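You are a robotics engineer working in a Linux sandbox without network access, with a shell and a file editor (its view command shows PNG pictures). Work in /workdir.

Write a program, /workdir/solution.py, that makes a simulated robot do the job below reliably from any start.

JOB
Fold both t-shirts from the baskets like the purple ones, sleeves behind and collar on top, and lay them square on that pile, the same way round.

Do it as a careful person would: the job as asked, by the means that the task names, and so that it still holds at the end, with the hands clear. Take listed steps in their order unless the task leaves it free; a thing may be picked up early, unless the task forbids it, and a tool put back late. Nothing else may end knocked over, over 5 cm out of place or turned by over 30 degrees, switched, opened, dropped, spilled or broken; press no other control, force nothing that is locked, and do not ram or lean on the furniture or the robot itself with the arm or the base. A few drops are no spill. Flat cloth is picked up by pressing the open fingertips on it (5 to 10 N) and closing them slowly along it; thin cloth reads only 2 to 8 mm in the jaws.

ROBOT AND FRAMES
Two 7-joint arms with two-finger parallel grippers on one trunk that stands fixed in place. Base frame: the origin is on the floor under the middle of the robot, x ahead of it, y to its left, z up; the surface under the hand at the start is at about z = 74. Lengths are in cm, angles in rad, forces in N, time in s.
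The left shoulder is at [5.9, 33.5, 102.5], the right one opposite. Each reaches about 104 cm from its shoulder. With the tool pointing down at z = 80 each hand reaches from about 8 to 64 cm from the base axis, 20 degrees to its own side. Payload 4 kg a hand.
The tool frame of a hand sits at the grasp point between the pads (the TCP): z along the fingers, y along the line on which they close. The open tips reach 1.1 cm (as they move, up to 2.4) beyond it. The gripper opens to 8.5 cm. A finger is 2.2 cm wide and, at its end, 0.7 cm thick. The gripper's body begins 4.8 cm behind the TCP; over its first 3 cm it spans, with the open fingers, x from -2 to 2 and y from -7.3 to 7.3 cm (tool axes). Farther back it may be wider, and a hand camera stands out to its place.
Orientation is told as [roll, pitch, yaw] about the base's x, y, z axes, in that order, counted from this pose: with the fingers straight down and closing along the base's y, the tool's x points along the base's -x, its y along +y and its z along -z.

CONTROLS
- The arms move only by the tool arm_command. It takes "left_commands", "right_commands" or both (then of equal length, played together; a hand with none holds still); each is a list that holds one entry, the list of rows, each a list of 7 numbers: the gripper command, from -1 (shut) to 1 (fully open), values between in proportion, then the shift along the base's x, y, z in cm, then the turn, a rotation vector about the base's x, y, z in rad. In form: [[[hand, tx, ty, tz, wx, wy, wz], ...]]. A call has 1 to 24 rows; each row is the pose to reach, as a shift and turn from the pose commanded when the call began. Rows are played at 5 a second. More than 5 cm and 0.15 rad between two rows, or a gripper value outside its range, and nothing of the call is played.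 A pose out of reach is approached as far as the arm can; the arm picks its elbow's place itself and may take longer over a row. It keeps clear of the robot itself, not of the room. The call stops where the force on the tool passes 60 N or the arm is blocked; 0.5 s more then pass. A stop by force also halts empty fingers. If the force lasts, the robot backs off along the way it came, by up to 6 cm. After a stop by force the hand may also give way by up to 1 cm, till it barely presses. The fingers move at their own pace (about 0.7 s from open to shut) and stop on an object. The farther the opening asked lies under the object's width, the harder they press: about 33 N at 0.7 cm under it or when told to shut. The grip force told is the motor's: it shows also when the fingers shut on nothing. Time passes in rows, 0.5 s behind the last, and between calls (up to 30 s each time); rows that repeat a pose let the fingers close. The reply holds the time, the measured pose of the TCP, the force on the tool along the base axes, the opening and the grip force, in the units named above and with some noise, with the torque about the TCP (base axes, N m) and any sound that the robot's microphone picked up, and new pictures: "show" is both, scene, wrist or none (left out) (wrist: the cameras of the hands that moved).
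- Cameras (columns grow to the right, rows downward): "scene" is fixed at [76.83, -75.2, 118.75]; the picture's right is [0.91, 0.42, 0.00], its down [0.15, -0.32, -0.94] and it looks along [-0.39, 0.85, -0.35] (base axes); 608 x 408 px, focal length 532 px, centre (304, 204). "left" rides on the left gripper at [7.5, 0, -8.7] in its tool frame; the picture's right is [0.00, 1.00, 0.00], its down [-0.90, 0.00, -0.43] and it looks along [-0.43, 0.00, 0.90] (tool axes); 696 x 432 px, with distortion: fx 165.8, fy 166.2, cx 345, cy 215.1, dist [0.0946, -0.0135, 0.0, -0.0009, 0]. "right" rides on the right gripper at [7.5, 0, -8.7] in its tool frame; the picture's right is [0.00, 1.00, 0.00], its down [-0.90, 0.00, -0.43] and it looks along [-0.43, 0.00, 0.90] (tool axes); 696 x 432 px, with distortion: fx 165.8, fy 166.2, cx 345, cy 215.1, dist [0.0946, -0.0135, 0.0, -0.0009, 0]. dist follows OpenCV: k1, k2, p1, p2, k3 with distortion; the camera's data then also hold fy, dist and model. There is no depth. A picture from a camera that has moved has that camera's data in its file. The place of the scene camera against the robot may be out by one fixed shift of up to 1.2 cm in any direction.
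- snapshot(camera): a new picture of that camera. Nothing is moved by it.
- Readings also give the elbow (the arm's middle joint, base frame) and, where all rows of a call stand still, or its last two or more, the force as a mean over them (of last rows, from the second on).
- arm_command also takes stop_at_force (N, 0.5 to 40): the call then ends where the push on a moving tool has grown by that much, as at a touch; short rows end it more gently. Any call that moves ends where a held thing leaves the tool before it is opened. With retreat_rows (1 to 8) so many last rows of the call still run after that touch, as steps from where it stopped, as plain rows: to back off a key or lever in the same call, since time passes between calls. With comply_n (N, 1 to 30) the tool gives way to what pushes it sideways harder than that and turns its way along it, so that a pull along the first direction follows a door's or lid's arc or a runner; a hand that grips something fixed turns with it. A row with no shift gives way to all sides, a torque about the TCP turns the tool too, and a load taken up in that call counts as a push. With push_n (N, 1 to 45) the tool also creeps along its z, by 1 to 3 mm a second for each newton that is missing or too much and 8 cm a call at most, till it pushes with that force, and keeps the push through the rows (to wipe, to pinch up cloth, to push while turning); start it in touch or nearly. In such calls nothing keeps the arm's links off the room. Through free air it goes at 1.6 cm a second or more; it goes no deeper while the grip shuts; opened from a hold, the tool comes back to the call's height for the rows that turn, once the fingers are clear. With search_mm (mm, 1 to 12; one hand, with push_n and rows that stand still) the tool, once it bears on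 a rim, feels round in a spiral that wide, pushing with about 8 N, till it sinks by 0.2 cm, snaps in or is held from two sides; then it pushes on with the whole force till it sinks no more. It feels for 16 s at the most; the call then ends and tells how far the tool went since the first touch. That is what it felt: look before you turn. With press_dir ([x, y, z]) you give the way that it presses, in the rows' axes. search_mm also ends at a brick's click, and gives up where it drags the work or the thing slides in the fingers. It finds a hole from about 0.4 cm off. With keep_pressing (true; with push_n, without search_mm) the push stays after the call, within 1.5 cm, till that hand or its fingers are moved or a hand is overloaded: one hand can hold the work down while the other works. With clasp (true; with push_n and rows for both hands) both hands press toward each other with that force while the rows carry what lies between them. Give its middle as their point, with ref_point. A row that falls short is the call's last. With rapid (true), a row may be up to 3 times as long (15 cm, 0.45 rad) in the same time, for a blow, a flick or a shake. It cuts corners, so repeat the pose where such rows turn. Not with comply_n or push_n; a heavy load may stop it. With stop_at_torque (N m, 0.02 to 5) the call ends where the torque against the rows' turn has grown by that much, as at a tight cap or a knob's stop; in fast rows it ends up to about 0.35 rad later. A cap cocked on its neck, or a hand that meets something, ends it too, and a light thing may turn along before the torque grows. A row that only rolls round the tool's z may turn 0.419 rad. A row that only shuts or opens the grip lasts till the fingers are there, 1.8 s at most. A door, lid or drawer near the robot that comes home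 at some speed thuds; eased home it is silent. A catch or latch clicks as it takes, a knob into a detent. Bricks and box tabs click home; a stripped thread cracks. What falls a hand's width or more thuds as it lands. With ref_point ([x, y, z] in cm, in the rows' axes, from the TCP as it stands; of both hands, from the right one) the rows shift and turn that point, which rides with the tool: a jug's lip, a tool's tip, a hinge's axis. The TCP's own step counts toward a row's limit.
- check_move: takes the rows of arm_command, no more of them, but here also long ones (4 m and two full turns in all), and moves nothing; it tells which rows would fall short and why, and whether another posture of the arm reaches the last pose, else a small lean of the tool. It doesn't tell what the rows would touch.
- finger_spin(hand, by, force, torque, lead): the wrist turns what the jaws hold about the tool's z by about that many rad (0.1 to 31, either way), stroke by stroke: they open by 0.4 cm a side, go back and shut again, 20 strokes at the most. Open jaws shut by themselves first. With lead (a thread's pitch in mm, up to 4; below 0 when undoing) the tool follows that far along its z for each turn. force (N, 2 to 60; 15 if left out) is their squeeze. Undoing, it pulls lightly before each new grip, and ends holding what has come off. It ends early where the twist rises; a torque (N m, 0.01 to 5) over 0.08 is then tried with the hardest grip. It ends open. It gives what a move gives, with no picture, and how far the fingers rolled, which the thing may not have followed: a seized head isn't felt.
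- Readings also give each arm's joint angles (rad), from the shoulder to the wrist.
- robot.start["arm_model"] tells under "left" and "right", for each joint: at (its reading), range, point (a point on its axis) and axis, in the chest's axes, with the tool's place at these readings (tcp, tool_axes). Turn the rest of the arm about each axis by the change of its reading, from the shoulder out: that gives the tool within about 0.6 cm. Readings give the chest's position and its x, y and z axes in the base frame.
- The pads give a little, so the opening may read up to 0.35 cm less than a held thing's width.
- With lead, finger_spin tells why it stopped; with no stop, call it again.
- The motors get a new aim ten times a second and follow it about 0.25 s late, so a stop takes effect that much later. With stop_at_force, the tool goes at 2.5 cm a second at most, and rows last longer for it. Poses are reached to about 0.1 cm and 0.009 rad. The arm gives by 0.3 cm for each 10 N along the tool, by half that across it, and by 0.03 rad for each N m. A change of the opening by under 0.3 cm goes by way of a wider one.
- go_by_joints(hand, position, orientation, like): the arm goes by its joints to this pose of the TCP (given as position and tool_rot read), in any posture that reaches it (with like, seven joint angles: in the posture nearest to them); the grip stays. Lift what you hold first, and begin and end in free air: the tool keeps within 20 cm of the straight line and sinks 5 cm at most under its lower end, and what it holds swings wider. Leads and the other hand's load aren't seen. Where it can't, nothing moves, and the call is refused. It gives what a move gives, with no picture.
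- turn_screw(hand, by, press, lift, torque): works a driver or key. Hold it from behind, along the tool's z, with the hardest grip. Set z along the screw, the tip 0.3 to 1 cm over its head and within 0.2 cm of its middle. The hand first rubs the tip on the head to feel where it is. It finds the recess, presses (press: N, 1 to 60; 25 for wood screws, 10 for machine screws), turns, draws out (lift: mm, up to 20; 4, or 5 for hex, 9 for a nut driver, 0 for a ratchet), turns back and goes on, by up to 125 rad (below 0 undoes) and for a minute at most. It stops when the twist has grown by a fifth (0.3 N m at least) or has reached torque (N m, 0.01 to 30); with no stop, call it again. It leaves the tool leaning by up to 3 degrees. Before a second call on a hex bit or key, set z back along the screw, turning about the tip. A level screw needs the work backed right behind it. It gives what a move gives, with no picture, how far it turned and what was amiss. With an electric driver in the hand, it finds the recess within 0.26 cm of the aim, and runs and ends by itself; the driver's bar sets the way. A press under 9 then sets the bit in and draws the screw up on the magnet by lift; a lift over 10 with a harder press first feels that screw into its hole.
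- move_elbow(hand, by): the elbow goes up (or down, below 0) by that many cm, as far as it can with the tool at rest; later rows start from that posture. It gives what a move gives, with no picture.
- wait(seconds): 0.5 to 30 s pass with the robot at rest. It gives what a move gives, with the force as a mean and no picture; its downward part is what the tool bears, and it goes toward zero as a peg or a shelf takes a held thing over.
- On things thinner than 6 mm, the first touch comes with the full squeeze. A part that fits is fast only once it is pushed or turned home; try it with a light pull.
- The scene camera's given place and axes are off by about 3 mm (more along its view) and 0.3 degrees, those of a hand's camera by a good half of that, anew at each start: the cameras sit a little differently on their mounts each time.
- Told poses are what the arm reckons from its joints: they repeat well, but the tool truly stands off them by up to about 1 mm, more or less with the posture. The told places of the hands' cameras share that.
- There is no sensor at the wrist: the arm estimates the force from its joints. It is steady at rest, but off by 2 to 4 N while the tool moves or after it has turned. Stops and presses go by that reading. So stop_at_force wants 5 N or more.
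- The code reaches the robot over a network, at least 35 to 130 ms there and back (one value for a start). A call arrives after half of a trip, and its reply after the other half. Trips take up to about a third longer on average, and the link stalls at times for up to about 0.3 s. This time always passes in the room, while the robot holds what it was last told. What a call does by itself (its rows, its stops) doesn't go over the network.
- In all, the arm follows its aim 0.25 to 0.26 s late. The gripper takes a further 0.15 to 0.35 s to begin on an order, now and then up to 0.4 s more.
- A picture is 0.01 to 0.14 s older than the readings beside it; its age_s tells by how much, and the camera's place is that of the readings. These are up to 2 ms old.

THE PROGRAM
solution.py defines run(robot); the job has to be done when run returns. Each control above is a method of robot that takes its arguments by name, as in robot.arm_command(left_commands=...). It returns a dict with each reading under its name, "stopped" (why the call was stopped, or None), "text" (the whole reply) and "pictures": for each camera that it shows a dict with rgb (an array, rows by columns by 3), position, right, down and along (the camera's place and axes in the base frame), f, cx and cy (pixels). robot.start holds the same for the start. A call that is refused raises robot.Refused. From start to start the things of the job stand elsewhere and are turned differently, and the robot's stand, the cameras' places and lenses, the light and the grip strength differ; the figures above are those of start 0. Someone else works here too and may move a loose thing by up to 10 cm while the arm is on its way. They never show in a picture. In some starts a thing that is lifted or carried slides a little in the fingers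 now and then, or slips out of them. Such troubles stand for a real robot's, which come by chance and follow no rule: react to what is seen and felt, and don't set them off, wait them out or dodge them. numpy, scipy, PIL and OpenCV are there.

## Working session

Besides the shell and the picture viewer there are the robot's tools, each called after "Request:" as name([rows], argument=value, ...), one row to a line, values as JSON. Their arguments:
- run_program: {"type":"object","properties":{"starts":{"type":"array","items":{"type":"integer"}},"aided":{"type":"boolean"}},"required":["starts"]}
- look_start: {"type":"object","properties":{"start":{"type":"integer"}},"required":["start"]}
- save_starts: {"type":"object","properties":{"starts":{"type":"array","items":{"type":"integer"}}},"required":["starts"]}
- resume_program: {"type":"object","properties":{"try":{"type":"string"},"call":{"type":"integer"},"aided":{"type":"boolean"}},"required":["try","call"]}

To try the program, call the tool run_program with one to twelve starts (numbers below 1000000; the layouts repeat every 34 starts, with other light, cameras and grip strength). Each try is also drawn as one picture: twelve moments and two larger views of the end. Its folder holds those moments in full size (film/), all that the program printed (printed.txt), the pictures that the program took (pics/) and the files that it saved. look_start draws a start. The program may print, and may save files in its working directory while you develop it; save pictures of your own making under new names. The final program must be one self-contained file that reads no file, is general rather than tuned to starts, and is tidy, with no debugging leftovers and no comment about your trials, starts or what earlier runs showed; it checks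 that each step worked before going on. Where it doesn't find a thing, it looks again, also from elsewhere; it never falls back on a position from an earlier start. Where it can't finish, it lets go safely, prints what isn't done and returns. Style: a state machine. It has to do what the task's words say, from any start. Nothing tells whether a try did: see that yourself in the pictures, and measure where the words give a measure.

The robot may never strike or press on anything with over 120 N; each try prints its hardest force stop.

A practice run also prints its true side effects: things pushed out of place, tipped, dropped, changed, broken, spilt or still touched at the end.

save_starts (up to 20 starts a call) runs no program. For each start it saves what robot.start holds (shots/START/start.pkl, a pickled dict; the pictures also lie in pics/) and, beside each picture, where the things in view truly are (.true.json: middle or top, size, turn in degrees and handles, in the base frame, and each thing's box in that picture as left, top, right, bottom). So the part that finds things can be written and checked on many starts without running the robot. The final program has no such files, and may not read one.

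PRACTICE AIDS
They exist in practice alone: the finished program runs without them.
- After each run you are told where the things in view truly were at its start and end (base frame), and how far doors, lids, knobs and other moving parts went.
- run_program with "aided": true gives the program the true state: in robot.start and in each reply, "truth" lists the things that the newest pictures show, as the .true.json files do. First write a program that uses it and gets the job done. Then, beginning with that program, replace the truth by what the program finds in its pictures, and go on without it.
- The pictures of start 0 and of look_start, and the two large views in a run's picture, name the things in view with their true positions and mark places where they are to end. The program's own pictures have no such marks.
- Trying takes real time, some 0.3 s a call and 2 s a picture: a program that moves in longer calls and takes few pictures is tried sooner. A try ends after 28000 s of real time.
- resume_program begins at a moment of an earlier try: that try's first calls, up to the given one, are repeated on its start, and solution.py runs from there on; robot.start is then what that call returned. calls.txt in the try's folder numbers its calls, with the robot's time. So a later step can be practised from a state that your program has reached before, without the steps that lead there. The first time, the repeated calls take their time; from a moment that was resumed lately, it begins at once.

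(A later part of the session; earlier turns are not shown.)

Request:
run_program(starts=[690,693,694,698,699,700,702,704,708,709,712,713], aided=false)

```text
start 690: the program ran to its end; ended at 1508 s after 629 calls; force stops 0; side effects: none; picture: runs/027_start690/film.png
truly, at the start (base frame, cm): yellow t-shirt middle [60.3, 50.0, 77.0], its own corners (two of the hem, then the upper outer ends) [[58.4, 50.4, 74.5], [62.9, 45.3, 74.5], [65.8, 42.2, 74.9], [52.4, 55.9, 74.5]], the middle of its top edge [62.6, 38.7, 74.5], 24% lying open; orange t-shirt middle [61.8, -18.2, 77.0], its own corners (two of the hem, then the upper outer ends) [[63.7, -18.5, 74.5], [59.1, -13.6, 74.5], [56.1, -10.5, 74.9], [69.8, -23.8, 74.5]], the middle of its top edge [59.2, -7.0, 74.5], 24% lying open; cream basket middle [61.4, 48.6, 76.0], turned -79.0 degrees; grey basket middle [60.7, -16.8, 76.0], turned -77.0 degrees; folded purple t-shirt middle [89.5, 49.6, 77.1], turned -89.0 degrees; folded purple t-shirt middle [90.5, 50.0, 75.0], turned -91.0 degrees
truly, at the end (base frame, cm): yellow t-shirt middle [89.2, 48.2, 79.2], its own corners (two of the hem, then the upper outer ends) [[95.9, 53.6, 78.5], [98.1, 40.9, 78.1], [93.4, 46.6, 78.6], [92.7, 52.9, 80.2]], the middle of its top edge [100.8, 46.1, 78.4], 29% lying open; orange t-shirt middle [89.2, 49.0, 81.7], its own corners (two of the hem, then the upper outer ends) [[97.3, 54.2, 81.0], [96.7, 44.0, 81.1], [90.9, 44.0, 81.2], [90.0, 54.5, 81.6]], the middle of its top edge [101.1, 48.3, 79.1], 29% lying open; pink kit box right front ear middle [51.1, -53.7, 74.1], turned to -0.0 degrees (shut 90.0, open 0.0); cream basket middle [61.4, 48.6, 76.0], turned -79.0 degrees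; pink kit box inner wall middle [61.2, -48.1, 74.1], turned to 0.0 degrees (shut 90.0, open 0.0); pink kit box wall top middle [61.2, -50.9, 74.1], turned to -0.0 degrees (shut 90.0, open 0.0); pink kit box front wall middle [61.2, -53.7, 74.1], turned to -0.0 degrees (shut 90.0, open 0.0); pink kit box right side middle [51.1, -64.4, 74.1], turned to -0.0 degrees (shut 90.0, open 0.0); pink kit box middle [61.2, -64.4, 74.1], turned -180.0 degrees; pink kit box left front ear middle [71.4, -53.7, 74.1], turned to -0.0 degrees (shut 90.0, open 0.0)
truly, parts that move: pink kit box inner wall turns from 90 (shut) to 0 (open) degrees: 0 at the start, 0 to 0 on the way, 0 at the end; pink kit box wall top turns from 90 (shut) to 0 (open) degrees: -0 at the start, -0 to -0 on the way, -0 at the end; pink kit box front wall turns from 90 (shut) to 0 (open) degrees: -0 at the start, -0 to -0 on the way, -0 at the end; pink kit box right front ear turns from 90 (shut) to 0 (open) degrees: -0 at the start, -0 to -0 on the way, -0 at the end; pink kit box left front ear turns from 90 (shut) to 0 (open) degrees: -0 at the start, -0 to -0 on the way, -0 at the end; pink kit box right side turns from 90 (shut) to 0 (open) degrees: -0 at the start, -0 to -0 on the way, -0 at the end; pink kit box left side turns from 90 (shut) to 0 (open) degrees: -0 at the start, -0 to -0 on the way, -0 at the end
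lay_by_two_ends: stopped in row 3 (left hand): the held thing left the tool; the commanded pose is now the measured one
fold_across: the cloth slipped out
Both shirts lie folded on the pile.

start 693: the program ran to its end; ended at 782 s after 377 calls; force stops 0; side effects: none; picture: runs/027_start693/film.png
truly, at the start (base frame, cm): yellow t-shirt middle [56.2, 62.6, 77.0], its own corners (two of the hem, then the upper outer ends) [[54.5, 63.5, 74.5], [57.4, 57.4, 74.5], [59.2, 53.5, 74.9], [50.4, 70.5, 74.5]], the middle of its top edge [55.1, 51.1, 74.5], 24% lying open; orange t-shirt middle [67.1, -11.4, 77.0], its own corners (two of the hem, then the upper outer ends) [[68.9, -11.9, 74.5], [64.8, -6.6, 74.5], [62.2, -3.3, 74.9], [74.5, -17.8, 74.5]], the middle of its top edge [65.6, 0.0, 74.5], 23% lying open; cream basket middle [56.8, 60.9, 76.0], turned -96.0 degrees; grey basket middle [66.1, -9.9, 76.0], turned -83.0 degrees
truly, at the end (base frame, cm): yellow t-shirt middle [84.1, 59.4, 79.4], its own corners (two of the hem, then the upper outer ends) [[92.4, 63.9, 78.4], [92.9, 54.3, 78.5], [88.5, 58.2, 79.9], [88.4, 64.0, 80.4]], the middle of its top edge [95.4, 61.4, 78.3], 29% lying open; orange t-shirt middle [84.2, 59.3, 82.0], its own corners (two of the hem, then the upper outer ends) [[91.2, 65.5, 81.3], [90.9, 54.3, 81.5], [88.9, 52.5, 81.9], [89.1, 63.9, 82.8]], the middle of its top edge [95.9, 59.5, 78.6], 28% lying open; pink kit box right front ear middle [46.1, -43.7, 74.1], turned to -0.0 degrees (shut 90.0, open 0.0); pink kit box right side middle [46.1, -54.4, 74.1], turned to -0.0 degrees (shut 90.0, open 0.0); cream basket middle [56.8, 60.9, 76.0], turned -96.0 degrees; pink kit box front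 wall middle [56.2, -43.7, 74.1], turned to -0.0 degrees (shut 90.0, open 0.0); pink kit box wall top middle [56.2, -40.9, 74.1], turned to -0.0 degrees (shut 90.0, open 0.0); pink kit box inner wall middle [56.2, -38.1, 74.1], turned to 0.0 degrees (shut 90.0, open 0.0); pink kit box middle [56.2, -54.4, 74.1], turned -180.0 degrees; pink kit box right back ear middle [46.1, -65.0, 74.1], turned to 0.0 degrees (shut 90.0, open 0.0); pink kit box left front ear middle [66.4, -43.7, 74.1], turned to -0.0 degrees (shut 90.0, open 0.0); pink kit box back wall middle [56.2, -65.1, 74.1], turned to -0.0 degrees (shut 90.0, open 0.0); pink kit box left side middle [66.4, -54.4, 74.1], turned to -0.0 degrees (shut 90.0, open 0.0)
truly, parts that move: pink kit box inner wall turns from 90 (shut) to 0 (open) degrees: 0 at the start, 0 to 0 on the way, 0 at the end; pink kit box wall top turns from 90 (shut) to 0 (open) degrees: -0 at the start, -0 to -0 on the way, -0 at the end; pink kit box front wall turns from 90 (shut) to 0 (open) degrees: -0 at the start, -0 to -0 on the way, -0 at the end; pink kit box right front ear turns from 90 (shut) to 0 (open) degrees: -0 at the start, -0 to -0 on the way, -0 at the end; pink kit box left front ear turns from 90 (shut) to 0 (open) degrees: -0 at the start, -0 to -0 on the way, -0 at the end; pink kit box right side turns from 90 (shut) to 0 (open) degrees: -0 at the start, -0 to -0 on the way, -0 at the end; pink kit box right back ear turns from 90 (shut) to 0 (open) degrees: 0 at the start, 0 to 0 on the way, 0 at the end; pink kit box back wall turns from 90 (shut) to 0 (open) degrees: -0 at the start, -0 to -0 on the way, -0 at the end
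Both shirts lie folded on the pile.

start 694: the program ran to its end; ended at 638 s after 284 calls; force stops 0; side effects: none; picture: runs/027_start694/film.png
truly, at the start (base frame, cm): yellow t-shirt middle [55.7, 43.9, 77.0], its own corners (two of the hem, then the upper outer ends) [[53.9, 44.6, 74.5], [57.4, 38.8, 74.5], [59.6, 35.2, 74.9], [49.0, 51.1, 74.5]], the middle of its top edge [55.9, 32.4, 74.5], 24% lying open; orange t-shirt middle [72.3, -26.9, 77.0], its own corners (two of the hem, then the upper outer ends) [[73.7, -28.2, 74.5], [72.5, -21.6, 74.5], [71.6, -17.4, 74.9], [76.1, -36.0, 74.5]], the middle of its top edge [76.1, -16.1, 74.5], 24% lying open; cream basket middle [56.4, 42.3, 76.0], turned -89.0 degrees
truly, at the end (base frame, cm): yellow t-shirt middle [83.6, 40.3, 79.2], its own corners (two of the hem, then the upper outer ends) [[91.6, 51.0, 77.5], [92.2, 36.7, 78.8], [87.1, 33.3, 79.0], [84.4, 45.1, 79.3]], the middle of its top edge [95.5, 40.4, 77.9], 30% lying open; orange t-shirt middle [83.6, 39.9, 81.6], its own corners (two of the hem, then the upper outer ends) [[89.6, 46.1, 80.3], [92.3, 33.2, 80.1], [87.6, 37.4, 81.1], [88.7, 46.9, 81.5]], the middle of its top edge [95.5, 38.2, 78.4], 30% lying open; cream basket middle [56.4, 42.3, 76.0], turned -89.0 degrees; pink kit box inner wall middle [56.2, -58.1, 74.1], turned to 0.0 degrees (shut 90.0, open 0.0); pink kit box right front ear middle [46.1, -63.7, 74.1], turned to -0.0 degrees (shut 90.0, open 0.0); pink kit box wall top middle [56.2, -60.9, 74.1], turned to -0.0 degrees (shut 90.0, open 0.0); pink kit box front wall middle [56.2, -63.7, 74.1], turned to -0.0 degrees (shut 90.0, open 0.0); pink kit box left front ear middle [66.4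, -63.7, 74.1], turned to -0.0 degrees (shut 90.0, open 0.0)
truly, parts that move: pink kit box inner wall turns from 90 (shut) to 0 (open) degrees: 0 at the start, 0 to 0 on the way, 0 at the end; pink kit box wall top turns from 90 (shut) to 0 (open) degrees: -0 at the start, -0 to -0 on the way, -0 at the end; pink kit box front wall turns from 90 (shut) to 0 (open) degrees: -0 at the start, -0 to -0 on the way, -0 at the end; pink kit box right front ear turns from 90 (shut) to 0 (open) degrees: -0 at the start, -0 to -0 on the way, -0 at the end; pink kit box left front ear turns from 90 (shut) to 0 (open) degrees: -0 at the start, -0 to -0 on the way, -0 at the end; pink kit box left side turns from 90 (shut) to 0 (open) degrees: -0 at the start, -0 to -0 on the way, -0 at the end; pink kit box right side turns from 90 (shut) to 0 (open) degrees: -0 at the start, -0 to -0 on the way, -0 at the end; pink kit box left back ear turns from 90 (shut) to 0 (open) degrees: 0 at the start, 0 to 0 on the way, 0 at the end
Both shirts lie folded on the pile.

start 698: the program ran to its end; ended at 801 s after 392 calls; force stops 0; side effects: none; picture: runs/027_start698/film.png
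truly, at the start (base frame, cm): yellow t-shirt middle [64.7, 53.4, 77.0], its own corners (two of the hem, then the upper outer ends) [[63.0, 54.3, 74.5], [66.0, 48.2, 74.5], [67.9, 44.4, 74.9], [58.6, 61.1, 74.5]], the middle of its top edge [63.9, 41.9, 74.5], 24% lying open; orange t-shirt middle [86.4, -27.3, 77.0], its own corners (two of the hem, then the upper outer ends) [[88.2, -27.9, 74.5], [84.5, -22.3, 74.5], [82.2, -18.7, 74.9], [93.3, -34.2, 74.5]], the middle of its top edge [85.8, -15.8, 74.5], 24% lying open; cream basket middle [65.3, 51.7, 76.0], turned -94.0 degrees
truly, at the end (base frame, cm): yellow t-shirt middle [93.9, 49.2, 78.8], its own corners (two of the hem, then the upper outer ends) [[99.3, 57.5, 79.3], [99.8, 40.3, 75.4], [97.6, 44.8, 78.4], [97.9, 56.5, 79.2]], the middle of its top edge [105.7, 49.7, 75.9], 31% lying open; orange t-shirt middle [94.1, 46.8, 80.3], its own corners (two of the hem, then the upper outer ends) [[101.1, 53.0, 80.1], [98.5, 39.9, 77.0], [100.1, 45.9, 81.2], [93.4, 53.2, 82.0]], the middle of its top edge [105.7, 48.1, 77.8], 31% lying open; pink kit box right front ear middle [56.0, -53.7, 74.1], turned to -0.0 degrees (shut 90.0, open 0.0); cream basket middle [65.3, 51.7, 76.0], turned -94.0 degrees; pink kit box inner wall middle [66.2, -48.1, 74.1], turned to 0.0 degrees (shut 90.0, open 0.0); pink kit box right side middle [56.0, -64.4, 74.1], turned to -0.0 degrees (shut 90.0, open 0.0); pink kit box wall top middle [66.2, -50.9, 74.1], turned to -0.0 degrees (shut 90.0, open 0.0); pink kit box front wall middle [66.2, -53.8, 74.1], turned to -0.0 degrees (shut 90.0, open 0.0)
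truly, parts that move: pink kit box inner wall turns from 90 (shut) to 0 (open) degrees: 0 at the start, 0 to 0 on the way, 0 at the end; pink kit box wall top turns from 90 (shut) to 0 (open) degrees: -0 at the start, -0 to -0 on the way, -0 at the end; pink kit box left front ear turns from 90 (shut) to 0 (open) degrees: -0 at the start, -0 to -0 on the way, -0 at the end; pink kit box front wall turns from 90 (shut) to 0 (open) degrees: -0 at the start, -0 to -0 on the way, -0 at the end; pink kit box right front ear turns from 90 (shut) to 0 (open) degrees: -0 at the start, -0 to -0 on the way, -0 at the end; pink kit box right side turns from 90 (shut) to 0 (open) degrees: -0 at the start, -0 to -0 on the way, -0 at the end; pink kit box left side turns from 90 (shut) to 0 (open) degrees: -0 at the start, -0 to -0 on the way, -0 at the end; pink kit box left back ear turns from 90 (shut) to 0 (open) degrees: 0 at the start, 0 to 0 on the way, 0 at the end
Both shirts lie folded on the pile.

start 699: the program ran to its end; ended at 1834 s after 827 calls; force stops 0; side effects: none; picture: runs/027_start699/film.png
truly, at the start (base frame, cm): yellow t-shirt middle [55.0, 62.2, 77.0], its own corners (two of the hem, then the upper outer ends) [[53.1, 62.6, 74.5], [57.8, 57.7, 74.5], [60.7, 54.7, 74.9], [46.9, 67.8, 74.5]], the middle of its top edge [57.7, 51.1, 74.5], 24% lying open; orange t-shirt middle [70.1, -21.4, 77.0], its own corners (two of the hem, then the upper outer ends) [[71.6, -22.6, 74.5], [69.9, -16.1, 74.5], [68.8, -12.0, 74.9], [74.5, -30.2, 74.5]], the middle of its top edge [73.2, -10.3, 74.5], 24% lying open; cream basket middle [56.1, 60.9, 76.0], turned -77.0 degrees
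truly, at the end (base frame, cm): yellow t-shirt middle [84.3, 55.7, 79.4], its own corners (two of the hem, then the upper outer ends) [[90.6, 60.3, 79.6], [91.4, 50.4, 78.5], [87.7, 51.5, 79.0], [90.7, 61.5, 79.9]], the middle of its top edge [96.7, 55.9, 78.1], 30% lying open; orange t-shirt middle [57.1, 21.2, 77.0], its own corners (two of the hem, then the upper outer ends) [[52.8, 21.2, 74.1], [54.8, 29.1, 74.1], [52.1, 20.9, 75.1], [61.5, 21.6, 74.1]], the middle of its top edge [50.3, 16.2, 74.2], 21% lying open; cream basket middle [56.1, 60.9, 76.0], turned -77.0 degrees
truly, parts that move: pink kit box inner wall turns from 90 (shut) to 0 (open) degrees: 0 at the start, 0 to 0 on the way, 0 at the end; pink kit box wall top turns from 90 (shut) to 0 (open) degrees: -0 at the start, -0 to -0 on the way, -0 at the end; pink kit box front wall turns from 90 (shut) to 0 (open) degrees: -0 at the start, -0 to -0 on the way, -0 at the end; pink kit box left front ear turns from 90 (shut) to 0 (open) degrees: -0 at the start, -0 to -0 on the way, -0 at the end; pink kit box right front ear turns from 90 (shut) to 0 (open) degrees: -0 at the start, -0 to -0 on the way, -0 at the end; pink kit box right side turns from 90 (shut) to 0 (open) degrees: -0 at the start, -0 to -0 on the way, -0 at the end; pink kit box right back ear turns from 90 (shut) to 0 (open) degrees: 0 at the start, 0 to 0 on the way, 0 at the end; pink kit box back wall turns from 90 (shut) to 0 (open) degrees: -0 at the start, -0 to -0 on the way, -0 at the end
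stack: a hand fell short of its pose
stack: a hand fell short of its pose
Not done: folding and stacking 1 of the 2 shirts, sliding the right-hand basket back, the last look at the pile

start 700: the program ran to its end; ended at 652 s after 283 calls; force stops 0; side effects: none; picture: runs/027_start700/film.png
truly, at the start (base frame, cm): yellow t-shirt middle [56.0, 42.8, 77.0], its own corners (two of the hem, then the upper outer ends) [[54.2, 43.4, 74.5], [58.1, 37.9, 74.5], [60.5, 34.5, 74.9], [48.8, 49.5, 74.5]], the middle of its top edge [57.0, 31.3, 74.5], 24% lying open; orange t-shirt middle [71.4, -31.5, 77.0], its own corners (two of the hem, then the upper outer ends) [[73.4, -31.5, 74.5], [68.0, -27.3, 74.5], [64.7, -24.7, 74.9], [80.2, -35.8, 74.5]], the middle of its top edge [67.2, -20.8, 74.5], 24% lying open; cream basket middle [56.9, 41.3, 76.0], turned -85.0 degrees
truly, at the end (base frame, cm): yellow t-shirt middle [83.7, 40.0, 79.3], its own corners (two of the hem, then the upper outer ends) [[89.3, 47.1, 79.1], [90.6, 35.0, 78.6], [87.8, 35.1, 79.6], [89.9, 42.1, 78.8]], the middle of its top edge [96.3, 39.0, 78.1], 31% lying open; orange t-shirt middle [84.8, 39.6, 81.6], its own corners (two of the hem, then the upper outer ends) [[92.8, 47.7, 80.2], [92.5, 36.4, 80.5], [89.1, 34.5, 81.8], [89.3, 42.8, 80.9]], the middle of its top edge [96.4, 40.6, 79.0], 28% lying open; cream basket middle [56.9, 41.3, 76.0], turned -85.0 degrees; pink kit box inner wall middle [56.2, -58.1, 74.1], turned to 0.0 degrees (shut 90.0, open 0.0); pink kit box right front ear middle [46.0, -63.7, 74.1], turned to -0.0 degrees (shut 90.0, open 0.0); pink kit box wall top middle [56.2, -60.9, 74.1], turned to -0.0 degrees (shut 90.0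, open 0.0); pink kit box front wall middle [56.2, -63.8, 74.1], turned to -0.0 degrees (shut 90.0, open 0.0); grey basket middle [70.0, -30.9, 76.0], turned -69.0 degrees
truly, parts that move: pink kit box inner wall turns from 90 (shut) to 0 (open) degrees: 0 at the start, 0 to 0 on the way, 0 at the end; pink kit box wall top turns from 90 (shut) to 0 (open) degrees: -0 at the start, -0 to -0 on the way, -0 at the end; pink kit box front wall turns from 90 (shut) to 0 (open) degrees: -0 at the start, -0 to -0 on the way, -0 at the end; pink kit box right front ear turns from 90 (shut) to 0 (open) degrees: -0 at the start, -0 to -0 on the way, -0 at the end; pink kit box left front ear turns from 90 (shut) to 0 (open) degrees: -0 at the start, -0 to -0 on the way, -0 at the end
Both shirts lie folded on the pile.

start 702: the program ran to its end; ended at 674 s after 335 calls; force stops 0; side effects: none; picture: runs/027_start702/film.png
truly, at the start (base frame, cm): yellow t-shirt middle [41.1, 38.6, 77.0], its own corners (two of the hem, then the upper outer ends) [[39.3, 39.3, 74.5], [43.0, 33.6, 74.5], [45.4, 30.1, 74.9], [34.1, 45.5, 74.5]], the middle of its top edge [41.7, 27.1, 74.5], 24% lying open; orange t-shirt middle [49.2, -42.1, 77.0], its own corners (two of the hem, then the upper outer ends) [[50.9, -43.0, 74.5], [48.0, -36.9, 74.5], [46.2, -33.0, 74.9], [55.0, -50.0, 74.5]], the middle of its top edge [50.3, -30.6, 74.5], 24% lying open; cream basket middle [41.9, 37.0, 76.0], turned -87.0 degrees; folded purple t-shirt middle [69.5, 34.5, 77.1], turned -89.0 degrees; folded purple t-shirt middle [70.5, 34.9, 75.0], turned -91.0 degrees
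truly, at the end (base frame, cm): yellow t-shirt middle [69.1, 34.1, 79.5], its own corners (two of the hem, then the upper outer ends) [[77.4, 39.6, 78.7], [78.4, 29.8, 78.7], [73.3, 29.5, 79.1], [68.4, 38.8, 79.0]], the middle of its top edge [81.1, 33.1, 78.2], 29% lying open; orange t-shirt middle [39.7, -41.9, 77.0], its own corners (two of the hem, then the upper outer ends) [[41.4, -42.7, 74.5], [38.0, -36.9, 74.5], [35.8, -33.2, 74.9], [46.3, -49.2, 74.5]], the middle of its top edge [39.6, -30.4, 74.5], 24% lying open; folded purple t-shirt middle [69.5, 34.5, 77.1], turned -89.0 degrees; folded purple t-shirt middle [70.5, 34.9, 75.0], turned -91.0 degrees; cream basket middle [41.9, 37.0, 76.0], turned -87.0 degrees
truly, parts that move: pink kit box inner wall turns from 90 (shut) to 0 (open) degrees: 0 at the start, 0 to 0 on the way, 0 at the end; pink kit box wall top turns from 90 (shut) to 0 (open) degrees: -0 at the start, -0 to -0 on the way, -0 at the end; pink kit box front wall turns from 90 (shut) to 0 (open) degrees: -0 at the start, -0 to -0 on the way, -0 at the end; pink kit box left front ear turns from 90 (shut) to 0 (open) degrees: -0 at the start, -0 to -0 on the way, -0 at the end; pink kit box right front ear turns from 90 (shut) to 0 (open) degrees: -0 at the start, -0 to -0 on the way, -0 at the end
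return_pile: the left elbow would meet the wall
return_pile: the left elbow would meet the wall
return_pile: the left elbow would meet the wall
return_pile: the left elbow would meet the wall
return_pile: the left elbow would meet the wall
return_pile: the left elbow would meet the wall
return_pile: the left elbow would meet the wall
return_pile: the left elbow would meet the wall
return_pile: the left elbow would meet the wall
return_pile: the left elbow would meet the wall
return_pile: the left elbow would meet the wall
return_pile: the left elbow would meet the wall
return_pile: the left elbow would meet the wall
return_pile: the left elbow would meet the wall
return_pile: the left elbow would meet the wall
return_pile: the left elbow would meet the wall
return_pile: the left elbow would meet the wall
return_pile: the left elbow would meet the wall
return_pile: the left elbow would meet the wall
return_pile: the left elbow would meet the wall
return_pile: the left elbow would meet the wall
return_pile: the left elbow would meet the wall
return_pile: the left elbow would meet the wall
return_pile: the left elbow would meet the wall
return_pile: the left elbow would meet the wall
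Not done: folding and stacking 1 of the 2 shirts, sliding the right-hand basket back, the last look at the pile

start 704: the program ran to its end; ended at 567 s after 250 calls; force stops 0; side effects: none; picture: runs/027_start704/film.png
truly, at the start (base frame, cm): yellow t-shirt middle [51.2, 49.4, 77.0], its own corners (two of the hem, then the upper outer ends) [[49.3, 50.1, 74.5], [53.1, 44.5, 74.5], [55.4, 40.9, 74.9], [44.2, 56.4, 74.5]], the middle of its top edge [51.8, 38.0, 74.5], 24% lying open; orange t-shirt middle [49.0, -27.2, 77.0], its own corners (two of the hem, then the upper outer ends) [[50.7, -28.0, 74.5], [47.5, -22.0, 74.5], [45.5, -18.3, 74.9], [55.3, -34.7, 74.5]], the middle of its top edge [49.4, -15.7, 74.5], 24% lying open; cream basket middle [52.0, 47.9, 76.0], turned -87.0 degrees; folded purple t-shirt middle [79.5, 44.6, 77.1], turned -89.0 degrees; folded purple t-shirt middle [80.5, 45.0, 75.0], turned -91.0 degrees; grey basket middle [48.3, -25.5, 76.0], turned -92.0 degrees
truly, at the end (base frame, cm): yellow t-shirt middle [79.0, 44.2, 79.4], its own corners (two of the hem, then the upper outer ends) [[85.2, 48.3, 79.6], [87.4, 40.8, 78.8], [81.9, 40.8, 79.1], [82.1, 48.6, 79.7]], the middle of its top edge [90.8, 42.6, 78.3], 29% lying open; orange t-shirt middle [78.9, 43.9, 82.0], its own corners (two of the hem, then the upper outer ends) [[87.1, 47.7, 80.4], [86.9, 40.8, 81.4], [81.0, 40.3, 81.9], [81.5, 47.5, 82.6]], the middle of its top edge [89.7, 41.9, 79.0], 27% lying open; cream basket middle [52.0, 47.9, 76.0], turned -87.0 degrees; pink kit box inner wall middle [51.2, -53.1, 74.1], turned to 0.0 degrees (shut 90.0, open 0.0); pink kit box wall top middle [51.2, -55.9, 74.1], turned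 to -0.0 degrees (shut 90.0, open 0.0); pink kit box right front ear middle [41.1, -58.7, 74.1], turned to -0.0 degrees (shut 90.0, open 0.0); pink kit box front wall middle [51.2, -58.7, 74.1], turned to -0.0 degrees (shut 90.0, open 0.0); grey basket middle [48.5, -25.6, 76.0], turned -92.0 degrees; pink kit box left front ear middle [61.4, -58.7, 74.1], turned to -0.0 degrees (shut 90.0, open 0.0); pink kit box right side middle [41.1, -69.4, 74.1], turned to -0.0 degrees (shut 90.0, open 0.0); pink kit box middle [51.2, -69.4, 74.1], turned -180.0 degrees; bead pot middle [69.2, -59.0, 74.8], turned -90.0 degrees
truly, parts that move: pink kit box inner wall turns from 90 (shut) to 0 (open) degrees: 0 at the start, 0 to 0 on the way, 0 at the end; pink kit box wall top turns from 90 (shut) to 0 (open) degrees: -0 at the start, -0 to -0 on the way, -0 at the end; pink kit box front wall turns from 90 (shut) to 0 (open) degrees: -0 at the start, -0 to -0 on the way, -0 at the end; pink kit box right front ear turns from 90 (shut) to 0 (open) degrees: -0 at the start, -0 to -0 on the way, -0 at the end; pink kit box left front ear turns from 90 (shut) to 0 (open) degrees: -0 at the start, -0 to -0 on the way, -0 at the end; pink kit box right side turns from 90 (shut) to 0 (open) degrees: -0 at the start, -0 to -0 on the way, -0 at the end; pink kit box left side turns from 90 (shut) to 0 (open) degrees: -0 at the start, -0 to -0 on the way, -0 at the end; pink kit box left back ear turns from 90 (shut) to 0 (open) degrees: 0 at the start, 0 to 0 on the way, 0 at the end
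Both shirts lie folded on the pile.

start 708: the program ran to its end; ended at 1066 s after 445 calls; force stops 0; side effects: none; picture: runs/027_start708/film.png
truly, at the start (base frame, cm): yellow t-shirt middle [51.9, 37.2, 77.0], its own corners (two of the hem, then the upper outer ends) [[50.2, 38.0, 74.5], [53.2, 32.0, 74.5], [55.2, 28.2, 74.9], [45.8, 44.9, 74.5]], the middle of its top edge [51.2, 25.7, 74.5], 24% lying open; orange t-shirt middle [56.7, -30.1, 77.0], its own corners (two of the hem, then the upper outer ends) [[58.1, -31.4, 74.5], [57.0, -24.7, 74.5], [56.3, -20.6, 74.9], [60.3, -39.3, 74.5]], the middle of its top edge [60.8, -19.3, 74.5], 24% lying open; cream basket middle [52.5, 35.5, 76.0], turned -94.0 degrees; folded purple t-shirt middle [79.5, 34.5, 77.1], turned -89.0 degrees; folded purple t-shirt middle [80.5, 34.9, 75.0], turned -91.0 degrees; grey basket middle [56.6, -28.3, 76.0], turned -111.0 degrees
truly, at the end (base frame, cm): yellow t-shirt middle [78.1, 34.2, 79.3], its own corners (two of the hem, then the upper outer ends) [[85.9, 39.7, 78.7], [85.1, 31.2, 79.1], [78.3, 29.4, 79.2], [81.0, 35.5, 78.6]], the middle of its top edge [89.7, 33.5, 78.3], 29% lying open; orange t-shirt middle [78.6, 34.3, 81.8], its own corners (two of the hem, then the upper outer ends) [[85.1, 39.7, 81.3], [88.4, 30.0, 80.8], [82.8, 27.2, 82.2], [85.5, 33.9, 80.9]], the middle of its top edge [89.6, 33.6, 78.9], 30% lying open; cream basket middle [52.5, 35.5, 76.0], turned -94.0 degrees; pink kit box inner wall middle [51.2, -63.1, 74.1], turned to 0.0 degrees (shut 90.0, open 0.0); grey basket middle [55.8, -27.7, 76.0], turned -111.0 degrees; pink kit box wall top middle [51.2, -65.9, 74.1], turned to -0.0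 degrees (shut 90.0, open 0.0); pink kit box right front ear middle [41.0, -68.7, 74.1], turned to -0.0 degrees (shut 90.0, open 0.0); pink kit box front wall middle [51.2, -68.8, 74.1], turned to -0.0 degrees (shut 90.0, open 0.0)
truly, parts that move: pink kit box inner wall turns from 90 (shut) to 0 (open) degrees: 0 at the start, 0 to 0 on the way, 0 at the end; pink kit box wall top turns from 90 (shut) to 0 (open) degrees: -0 at the start, -0 to -0 on the way, -0 at the end; pink kit box front wall turns from 90 (shut) to 0 (open) degrees: -0 at the start, -0 to -0 on the way, -0 at the end; pink kit box right front ear turns from 90 (shut) to 0 (open) degrees: -0 at the start, -0 to -0 on the way, -0 at the end; pink kit box left front ear turns from 90 (shut) to 0 (open) degrees: -0 at the start, -0 to -0 on the way, -0 at the end; pink kit box left side turns from 90 (shut) to 0 (open) degrees: -0 at the start, -0 to -0 on the way, -0 at the end; pink kit box right side turns from 90 (shut) to 0 (open) degrees: -0 at the start, -0 to -0 on the way, -0 at the end; pink kit box left back ear turns from 90 (shut) to 0 (open) degrees: 0 at the start, 0 to 0 on the way, 0 at the end
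Both shirts lie folded on the pile.

start 709: the program ran to its end; ended at 545 s after 222 calls; force stops 0; side effects: none; picture: runs/027_start709/film.png
truly, at the start (base frame, cm): yellow t-shirt middle [44.1, 41.7, 77.0], its own corners (two of the hem, then the upper outer ends) [[42.3, 42.5, 74.5], [45.7, 36.6, 74.5], [47.8, 33.0, 74.9], [37.5, 49.0, 74.5]], the middle of its top edge [44.0, 30.2, 74.5], 24% lying open; orange t-shirt middle [59.8, -40.5, 77.0], its own corners (two of the hem, then the upper outer ends) [[61.0, -42.0, 74.5], [60.7, -35.2, 74.5], [60.6, -31.0, 74.9], [62.2, -50.0, 74.5]], the middle of its top edge [65.2, -30.3, 74.5], 24% lying open; cream basket middle [44.8, 40.1, 76.0], turned -90.0 degrees; folded purple t-shirt middle [74.5, 39.5, 77.1], turned -89.0 degrees; folded purple t-shirt middle [75.5, 39.9, 75.0], turned -91.0 degrees
truly, at the end (base frame, cm): yellow t-shirt middle [72.8, 39.1, 79.3], its own corners (two of the hem, then the upper outer ends) [[78.3, 43.6, 78.5], [80.4, 34.6, 78.6], [75.7, 35.8, 79.5], [75.9, 42.8, 79.2]], the middle of its top edge [85.1, 37.7, 78.6], 30% lying open; orange t-shirt middle [73.5, 38.9, 81.7], its own corners (two of the hem, then the upper outer ends) [[81.7, 43.8, 80.0], [82.4, 35.2, 80.5], [76.7, 34.7, 81.5], [75.0, 43.2, 82.0]], the middle of its top edge [84.8, 38.3, 79.1], 27% lying open; cream basket middle [44.8, 40.1, 76.0], turned -90.0 degrees; pink kit box inner wall middle [46.2, -58.1, 74.1], turned to 0.0 degrees (shut 90.0, open 0.0); grey basket middle [60.3, -39.2, 76.0], turned -118.0 degrees; pink kit box wall top middle [46.2, -60.9, 74.1], turned to -0.0 degrees (shut 90.0, open 0.0); pink kit box front wall middle [46.2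, -63.8, 74.1], turned to -0.0 degrees (shut 90.0, open 0.0); pink kit box right front ear middle [36.0, -63.7, 74.1], turned to -0.0 degrees (shut 90.0, open 0.0); pink kit box left front ear middle [56.4, -63.7, 74.1], turned to -0.0 degrees (shut 90.0, open 0.0); bead pot middle [64.2, -64.0, 74.8], turned -90.0 degrees; folded purple t-shirt middle [74.3, 39.0, 77.1], turned -87.0 degrees
truly, parts that move: pink kit box inner wall turns from 90 (shut) to 0 (open) degrees: 0 at the start, 0 to 0 on the way, 0 at the end; pink kit box wall top turns from 90 (shut) to 0 (open) degrees: -0 at the start, -0 to -0 on the way, -0 at the end; pink kit box front wall turns from 90 (shut) to 0 (open) degrees: -0 at the start, -0 to -0 on the way, -0 at the end; pink kit box left front ear turns from 90 (shut) to 0 (open) degrees: -0 at the start, -0 to -0 on the way, -0 at the end; pink kit box right front ear turns from 90 (shut) to 0 (open) degrees: -0 at the start, -0 to -0 on the way, -0 at the end; pink kit box left side turns from 90 (shut) to 0 (open) degrees: -0 at the start, -0 to -0 on the way, -0 at the end; pink kit box right side turns from 90 (shut) to 0 (open) degrees: -0 at the start, -0 to -0 on the way, -0 at the end; pink kit box left back ear turns from 90 (shut) to 0 (open) degrees: 0 at the start, 0 to 0 on the way, 0 at the end
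Both shirts lie folded on the pile.

start 712: the program ran to its end; ended at 873 s after 430 calls; force stops 0; side effects: none; picture: runs/027_start712/film.png
truly, at the start (base frame, cm): yellow t-shirt middle [58.2, 57.1, 77.0], its own corners (two of the hem, then the upper outer ends) [[56.5, 58.0, 74.5], [59.5, 51.9, 74.5], [61.4, 48.1, 74.9], [52.2, 64.8, 74.5]], the middle of its top edge [57.5, 45.6, 74.5], 24% lying open; orange t-shirt middle [73.3, -18.2, 77.0], its own corners (two of the hem, then the upper outer ends) [[75.2, -18.5, 74.5], [70.5, -13.7, 74.5], [67.5, -10.6, 74.9], [81.4, -23.8, 74.5]], the middle of its top edge [70.6, -7.0, 74.5], 24% lying open; cream basket middle [58.9, 55.4, 76.0], turned -94.0 degrees
truly, at the end (base frame, cm): yellow t-shirt middle [88.8, 53.4, 79.2], its own corners (two of the hem, then the upper outer ends) [[95.5, 59.0, 79.1], [93.2, 45.7, 78.6], [93.4, 48.0, 78.9], [91.8, 59.3, 79.7]], the middle of its top edge [101.4, 53.6, 76.3], 31% lying open; orange t-shirt middle [89.0, 52.7, 81.7], its own corners (two of the hem, then the upper outer ends) [[89.3, 61.5, 83.3], [96.3, 46.2, 79.4], [94.4, 50.6, 80.4], [93.1, 58.7, 81.4]], the middle of its top edge [101.1, 51.5, 78.0], 29% lying open; pink kit box right front ear middle [51.1, -48.7, 74.1], turned to -0.0 degrees (shut 90.0, open 0.0); cream basket middle [58.9, 55.4, 76.0], turned -94.0 degrees; pink kit box right side middle [51.1, -59.4, 74.1], turned to -0.0 degrees (shut 90.0, open 0.0); pink kit box wall top middle [61.2, -45.9, 74.1], turned to -0.0 degrees (shut 90.0, open 0.0); pink kit box inner wall middle [61.2, -43.1, 74.1], turned to 0.0 degrees (shut 90.0, open 0.0); pink kit box front wall middle [61.2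, -48.7, 74.1], turned to -0.0 degrees (shut 90.0, open 0.0); pink kit box middle [61.2, -59.4, 74.1], turned -180.0 degrees; pink kit box right back ear middle [51.1, -70.0, 74.1], turned to 0.0 degrees (shut 90.0, open 0.0); pink kit box left front ear middle [71.4, -48.7, 74.1], turned to -0.0 degrees (shut 90.0, open 0.0)
truly, parts that move: pink kit box inner wall turns from 90 (shut) to 0 (open) degrees: 0 at the start, 0 to 0 on the way, 0 at the end; pink kit box wall top turns from 90 (shut) to 0 (open) degrees: -0 at the start, -0 to -0 on the way, -0 at the end; pink kit box front wall turns from 90 (shut) to 0 (open) degrees: -0 at the start, -0 to -0 on the way, -0 at the end; pink kit box right front ear turns from 90 (shut) to 0 (open) degrees: -0 at the start, -0 to -0 on the way, -0 at the end; pink kit box left front ear turns from 90 (shut) to 0 (open) degrees: -0 at the start, -0 to -0 on the way, -0 at the end; pink kit box right side turns from 90 (shut) to 0 (open) degrees: -0 at the start, -0 to -0 on the way, -0 at the end; pink kit box right back ear turns from 90 (shut) to 0 (open) degrees: 0 at the start, 0 to 0 on the way, 0 at the end; pink kit box left side turns from 90 (shut) to 0 (open) degrees: -0 at the start, -0 to -0 on the way, -0 at the end
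Both shirts lie folded on the pile.

start 713: the program ran to its end; ended at 547 s after 231 calls; force stops 0; side effects: none; picture: runs/027_start713/film.png
truly, at the start (base frame, cm): yellow t-shirt middle [42.6, 36.5, 77.0], its own corners (two of the hem, then the upper outer ends) [[40.8, 37.4, 74.5], [44.0, 31.4, 74.5], [45.9, 27.6, 74.9], [36.3, 44.1, 74.5]], the middle of its top edge [42.0, 25.0, 74.5], 24% lying open; orange t-shirt middle [49.0, -41.8, 77.0], its own corners (two of the hem, then the upper outer ends) [[51.0, -41.8, 74.5], [45.5, -37.8, 74.5], [42.1, -35.3, 74.9], [58.0, -45.9, 74.5]], the middle of its top edge [44.4, -31.3, 74.5], 24% lying open; cream basket middle [43.2, 34.9, 76.0], turned -93.0 degrees; folded purple t-shirt middle [69.5, 34.6, 77.1], turned -89.0 degrees; folded purple t-shirt middle [70.5, 35.0, 75.0], turned -91.0 degrees
truly, at the end (base frame, cm): yellow t-shirt middle [67.9, 34.8, 79.4], its own corners (two of the hem, then the upper outer ends) [[74.8, 41.4, 78.7], [78.3, 31.0, 78.6], [71.9, 31.7, 79.0], [67.2, 39.6, 79.9]], the middle of its top edge [79.0, 35.4, 78.9], 28% lying open; orange t-shirt middle [68.6, 34.2, 81.7], its own corners (two of the hem, then the upper outer ends) [[76.8, 39.2, 80.7], [78.6, 31.1, 80.6], [70.6, 30.0, 81.1], [70.1, 39.5, 82.0]], the middle of its top edge [79.8, 33.0, 79.2], 27% lying open; grey basket middle [47.5, -40.7, 76.0], turned -67.0 degrees; cream basket middle [43.2, 34.9, 76.0], turned -93.0 degrees; pink kit box inner wall middle [41.2, -63.1, 74.1], turned to 0.0 degrees (shut 90.0, open 0.0); pink kit box wall top middle [41.2, -65.9, 74.1], turned to -0.0 degrees (shut 90.0, open 0.0); folded purple t-shirt middle [69.4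, 34.3, 77.1], turned -86.0 degrees; pink kit box front wall middle [41.2, -68.7, 74.1], turned to -0.0 degrees (shut 90.0, open 0.0); pink kit box left front ear middle [51.4, -68.7, 74.1], turned to -0.0 degrees (shut 90.0, open 0.0); folded purple t-shirt middle [70.6, 34.7, 75.0], turned -89.0 degrees; pink kit box right front ear middle [31.1, -68.7, 74.1], turned to -0.0 degrees (shut 90.0, open 0.0); bead pot middle [59.2, -69.0, 74.8], turned -90.0 degrees
truly, parts that move: pink kit box inner wall turns from 90 (shut) to 0 (open) degrees: 0 at the start, 0 to 0 on the way, 0 at the end; pink kit box wall top turns from 90 (shut) to 0 (open) degrees: -0 at the start, -0 to -0 on the way, -0 at the end; pink kit box front wall turns from 90 (shut) to 0 (open) degrees: -0 at the start, -0 to -0 on the way, -0 at the end; pink kit box left front ear turns from 90 (shut) to 0 (open) degrees: -0 at the start, -0 to -0 on the way, -0 at the end; pink kit box right front ear turns from 90 (shut) to 0 (open) degrees: -0 at the start, -0 to -0 on the way, -0 at the end; pink kit box left side turns from 90 (shut) to 0 (open) degrees: -0 at the start, -0 to -0 on the way, -0 at the end; pink kit box right side turns from 90 (shut) to 0 (open) degrees: -0 at the start, -0 to -0 on the way, -0 at the end; pink kit box left back ear turns from 90 (shut) to 0 (open) degrees: 0 at the start, 0 to 0 on the way, 0 at the end
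Both shirts lie folded on the pile.
```

```bash
cd /workdir/runs; ls 027_start702 027_start702/film | head -40; ls 027_start702/pics | tail -12; for s in 690 693 694 698 699 700 702 704 708 709 712 713; do echo -n "$s $(stat -c %y 027_start$s/calls.txt | cut -c12-19) "; done; echo; cat /workdir/dev/cam.py | head -30; grep -n "10:\|13:\|14:\|18:\|19:\|22:\|32:" /workdir/dev/lay.py | cut -c1-200 | head; head -c 700 /workdir/dev/lay.py
```

```text
027_start702:
calls.txt
film
film.png
pics
printed.txt
solution.py

027_start702/film:
00_0s.png
01_24s.png
02_63s.png
03_86s.png
04_110s.png
05_158s.png
06_197s.png
07_281s.png
08_352s.png
09_437s.png
10_611s.png
11_674s.png
358_left.json
358_left.png
359_right.json
359_right.png
367_left.json
367_left.png
368_right.json
368_right.png
377_left.json
377_left.png
378_right.json
378_right.png
690 00:00:00 693 00:00:00 694 00:00:00 698 00:00:00 699 00:00:00 700 00:00:00 702 00:00:00 704 00:00:00 708 00:00:00 709 00:00:00 712 00:00:00 713 00:00:00 
import numpy as np, cv2, json, pickle
def project(p, P):
    d=np.asarray(P,float)-np.asarray(p['position'])
    x=d@np.asarray(p['right']); y=d@np.asarray(p['down']); z=d@np.asarray(p['along'])
    ok=z>0.5
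    z=np.where(ok,z,1.0)
    x=x/z; y=y/z
    if 'dist' in p:
        k1,k2,p1,p2,k3=p['dist']
        r2=x*x+y*y
        ok=ok&(r2<5.5)
        g=1+k1*r2+k2*r2*r2+k3*r2**3
        x,y=x*g+2*p1*x*y+p2*(r2+2*x*x), y*g+p1*(r2+2*y*y)+2*p2*x*y
    u=p['f']*x+p['cx']; v=p.get('fy',p['f'])*y+p['cy']
    return np.stack([np.where(ok,u,-1),np.where(ok,v,-1)],-1)
def ortho(p,x0,x1,y0,y1,res=0.2,z=74.0,grid=True):
    # up = +x, left = +y
    xs=np.arange(x1,x0,-res); ys=np.arange(y1,y0,-res)
    X,Y=np.meshgrid(xs,ys,indexing='ij')
    uv=project(p,np.stack([X,Y,np.full_like(X,z)],-1)).astype(np.float32)
    im=cv2.remap(p['rgb'],uv[...,0],uv[...,1],cv2.INTER_CUBIC)
    if grid:
        im=im.copy()
        for x in range(int(np.ceil(x0/10))*10,int(x1)+1,10):
            r=int(round((x1-x)/res)); cv2.putText(im,str(x),(0,r+4),0,0.4,(255,0,0),1)
            for y in range(int(np.ceil(y0/10))*10,int(y1)+1,10):
                c=int(round((y1-y)/res)); cv2.drawMarker(im,(c,r),(255,0,0),cv2.MARKER_CROSS,5,1)
        for y in range(int(np.ceil(y0/10))*10,int(y1)+1,10):
            c=int(round((y1-y)/res)); cv2.putText(im,str(y),(c-8,10),0,0.4,(255,0,0),1)
    return im
1:LAYOUT={0: {'cb': (53.7, 53.1, -90.0), 'gb': (62.2, -15.6, -104.0), 'pile': (84.5, 49.5), 'x0': 39.0}, 1: {'cb': (58.1, 41.5, -93.0), 'gb': (70.5, -26.8, -100.0), 'pile': (84.5, 39.5), 'x0': 39.0}, 
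LAYOUT={0: {'cb': (53.7, 53.1, -90.0), 'gb': (62.2, -15.6, -104.0), 'pile': (84.5, 49.5), 'x0': 39.0}, 1: {'cb': (58.1, 41.5, -93.0), 'gb': (70.5, -26.8, -100.0), 'pile': (84.5, 39.5), 'x0': 39.0}, 2: {'cb': (60.1, 34.1, -101.0), 'gb': (60.1, -37.5, -82.0), 'pile': (89.5, 34.5), 'x0': 44.0}, 3: {'cb': (60.5, 36.5, -92.0), 'gb': (68.7, -34.6, -105), 'pile': (89.5, 34.5), 'x0': 44.0}, 4: {'cb': (39.6, 34.6, -95.0), 'gb': (49.6, -31.3, -102.0), 'pile': (69.5, 34.5), 'x0': 24.0}, 5: {'cb': (51.4, 38.2, -89.0), 'gb': (56.6, -35.5, -89.0), 'pile': (79.5, 34.5), 'x0': 34.0}, 6: {'cb': (59.3, 62.0, -87.0), 'gb': (68.5, -5.9, -84.0), 'pile': (89.5, 59.5), 'x0': 44.0}, 7: {'cb': (38.8, 71.0, -90.0), '
```

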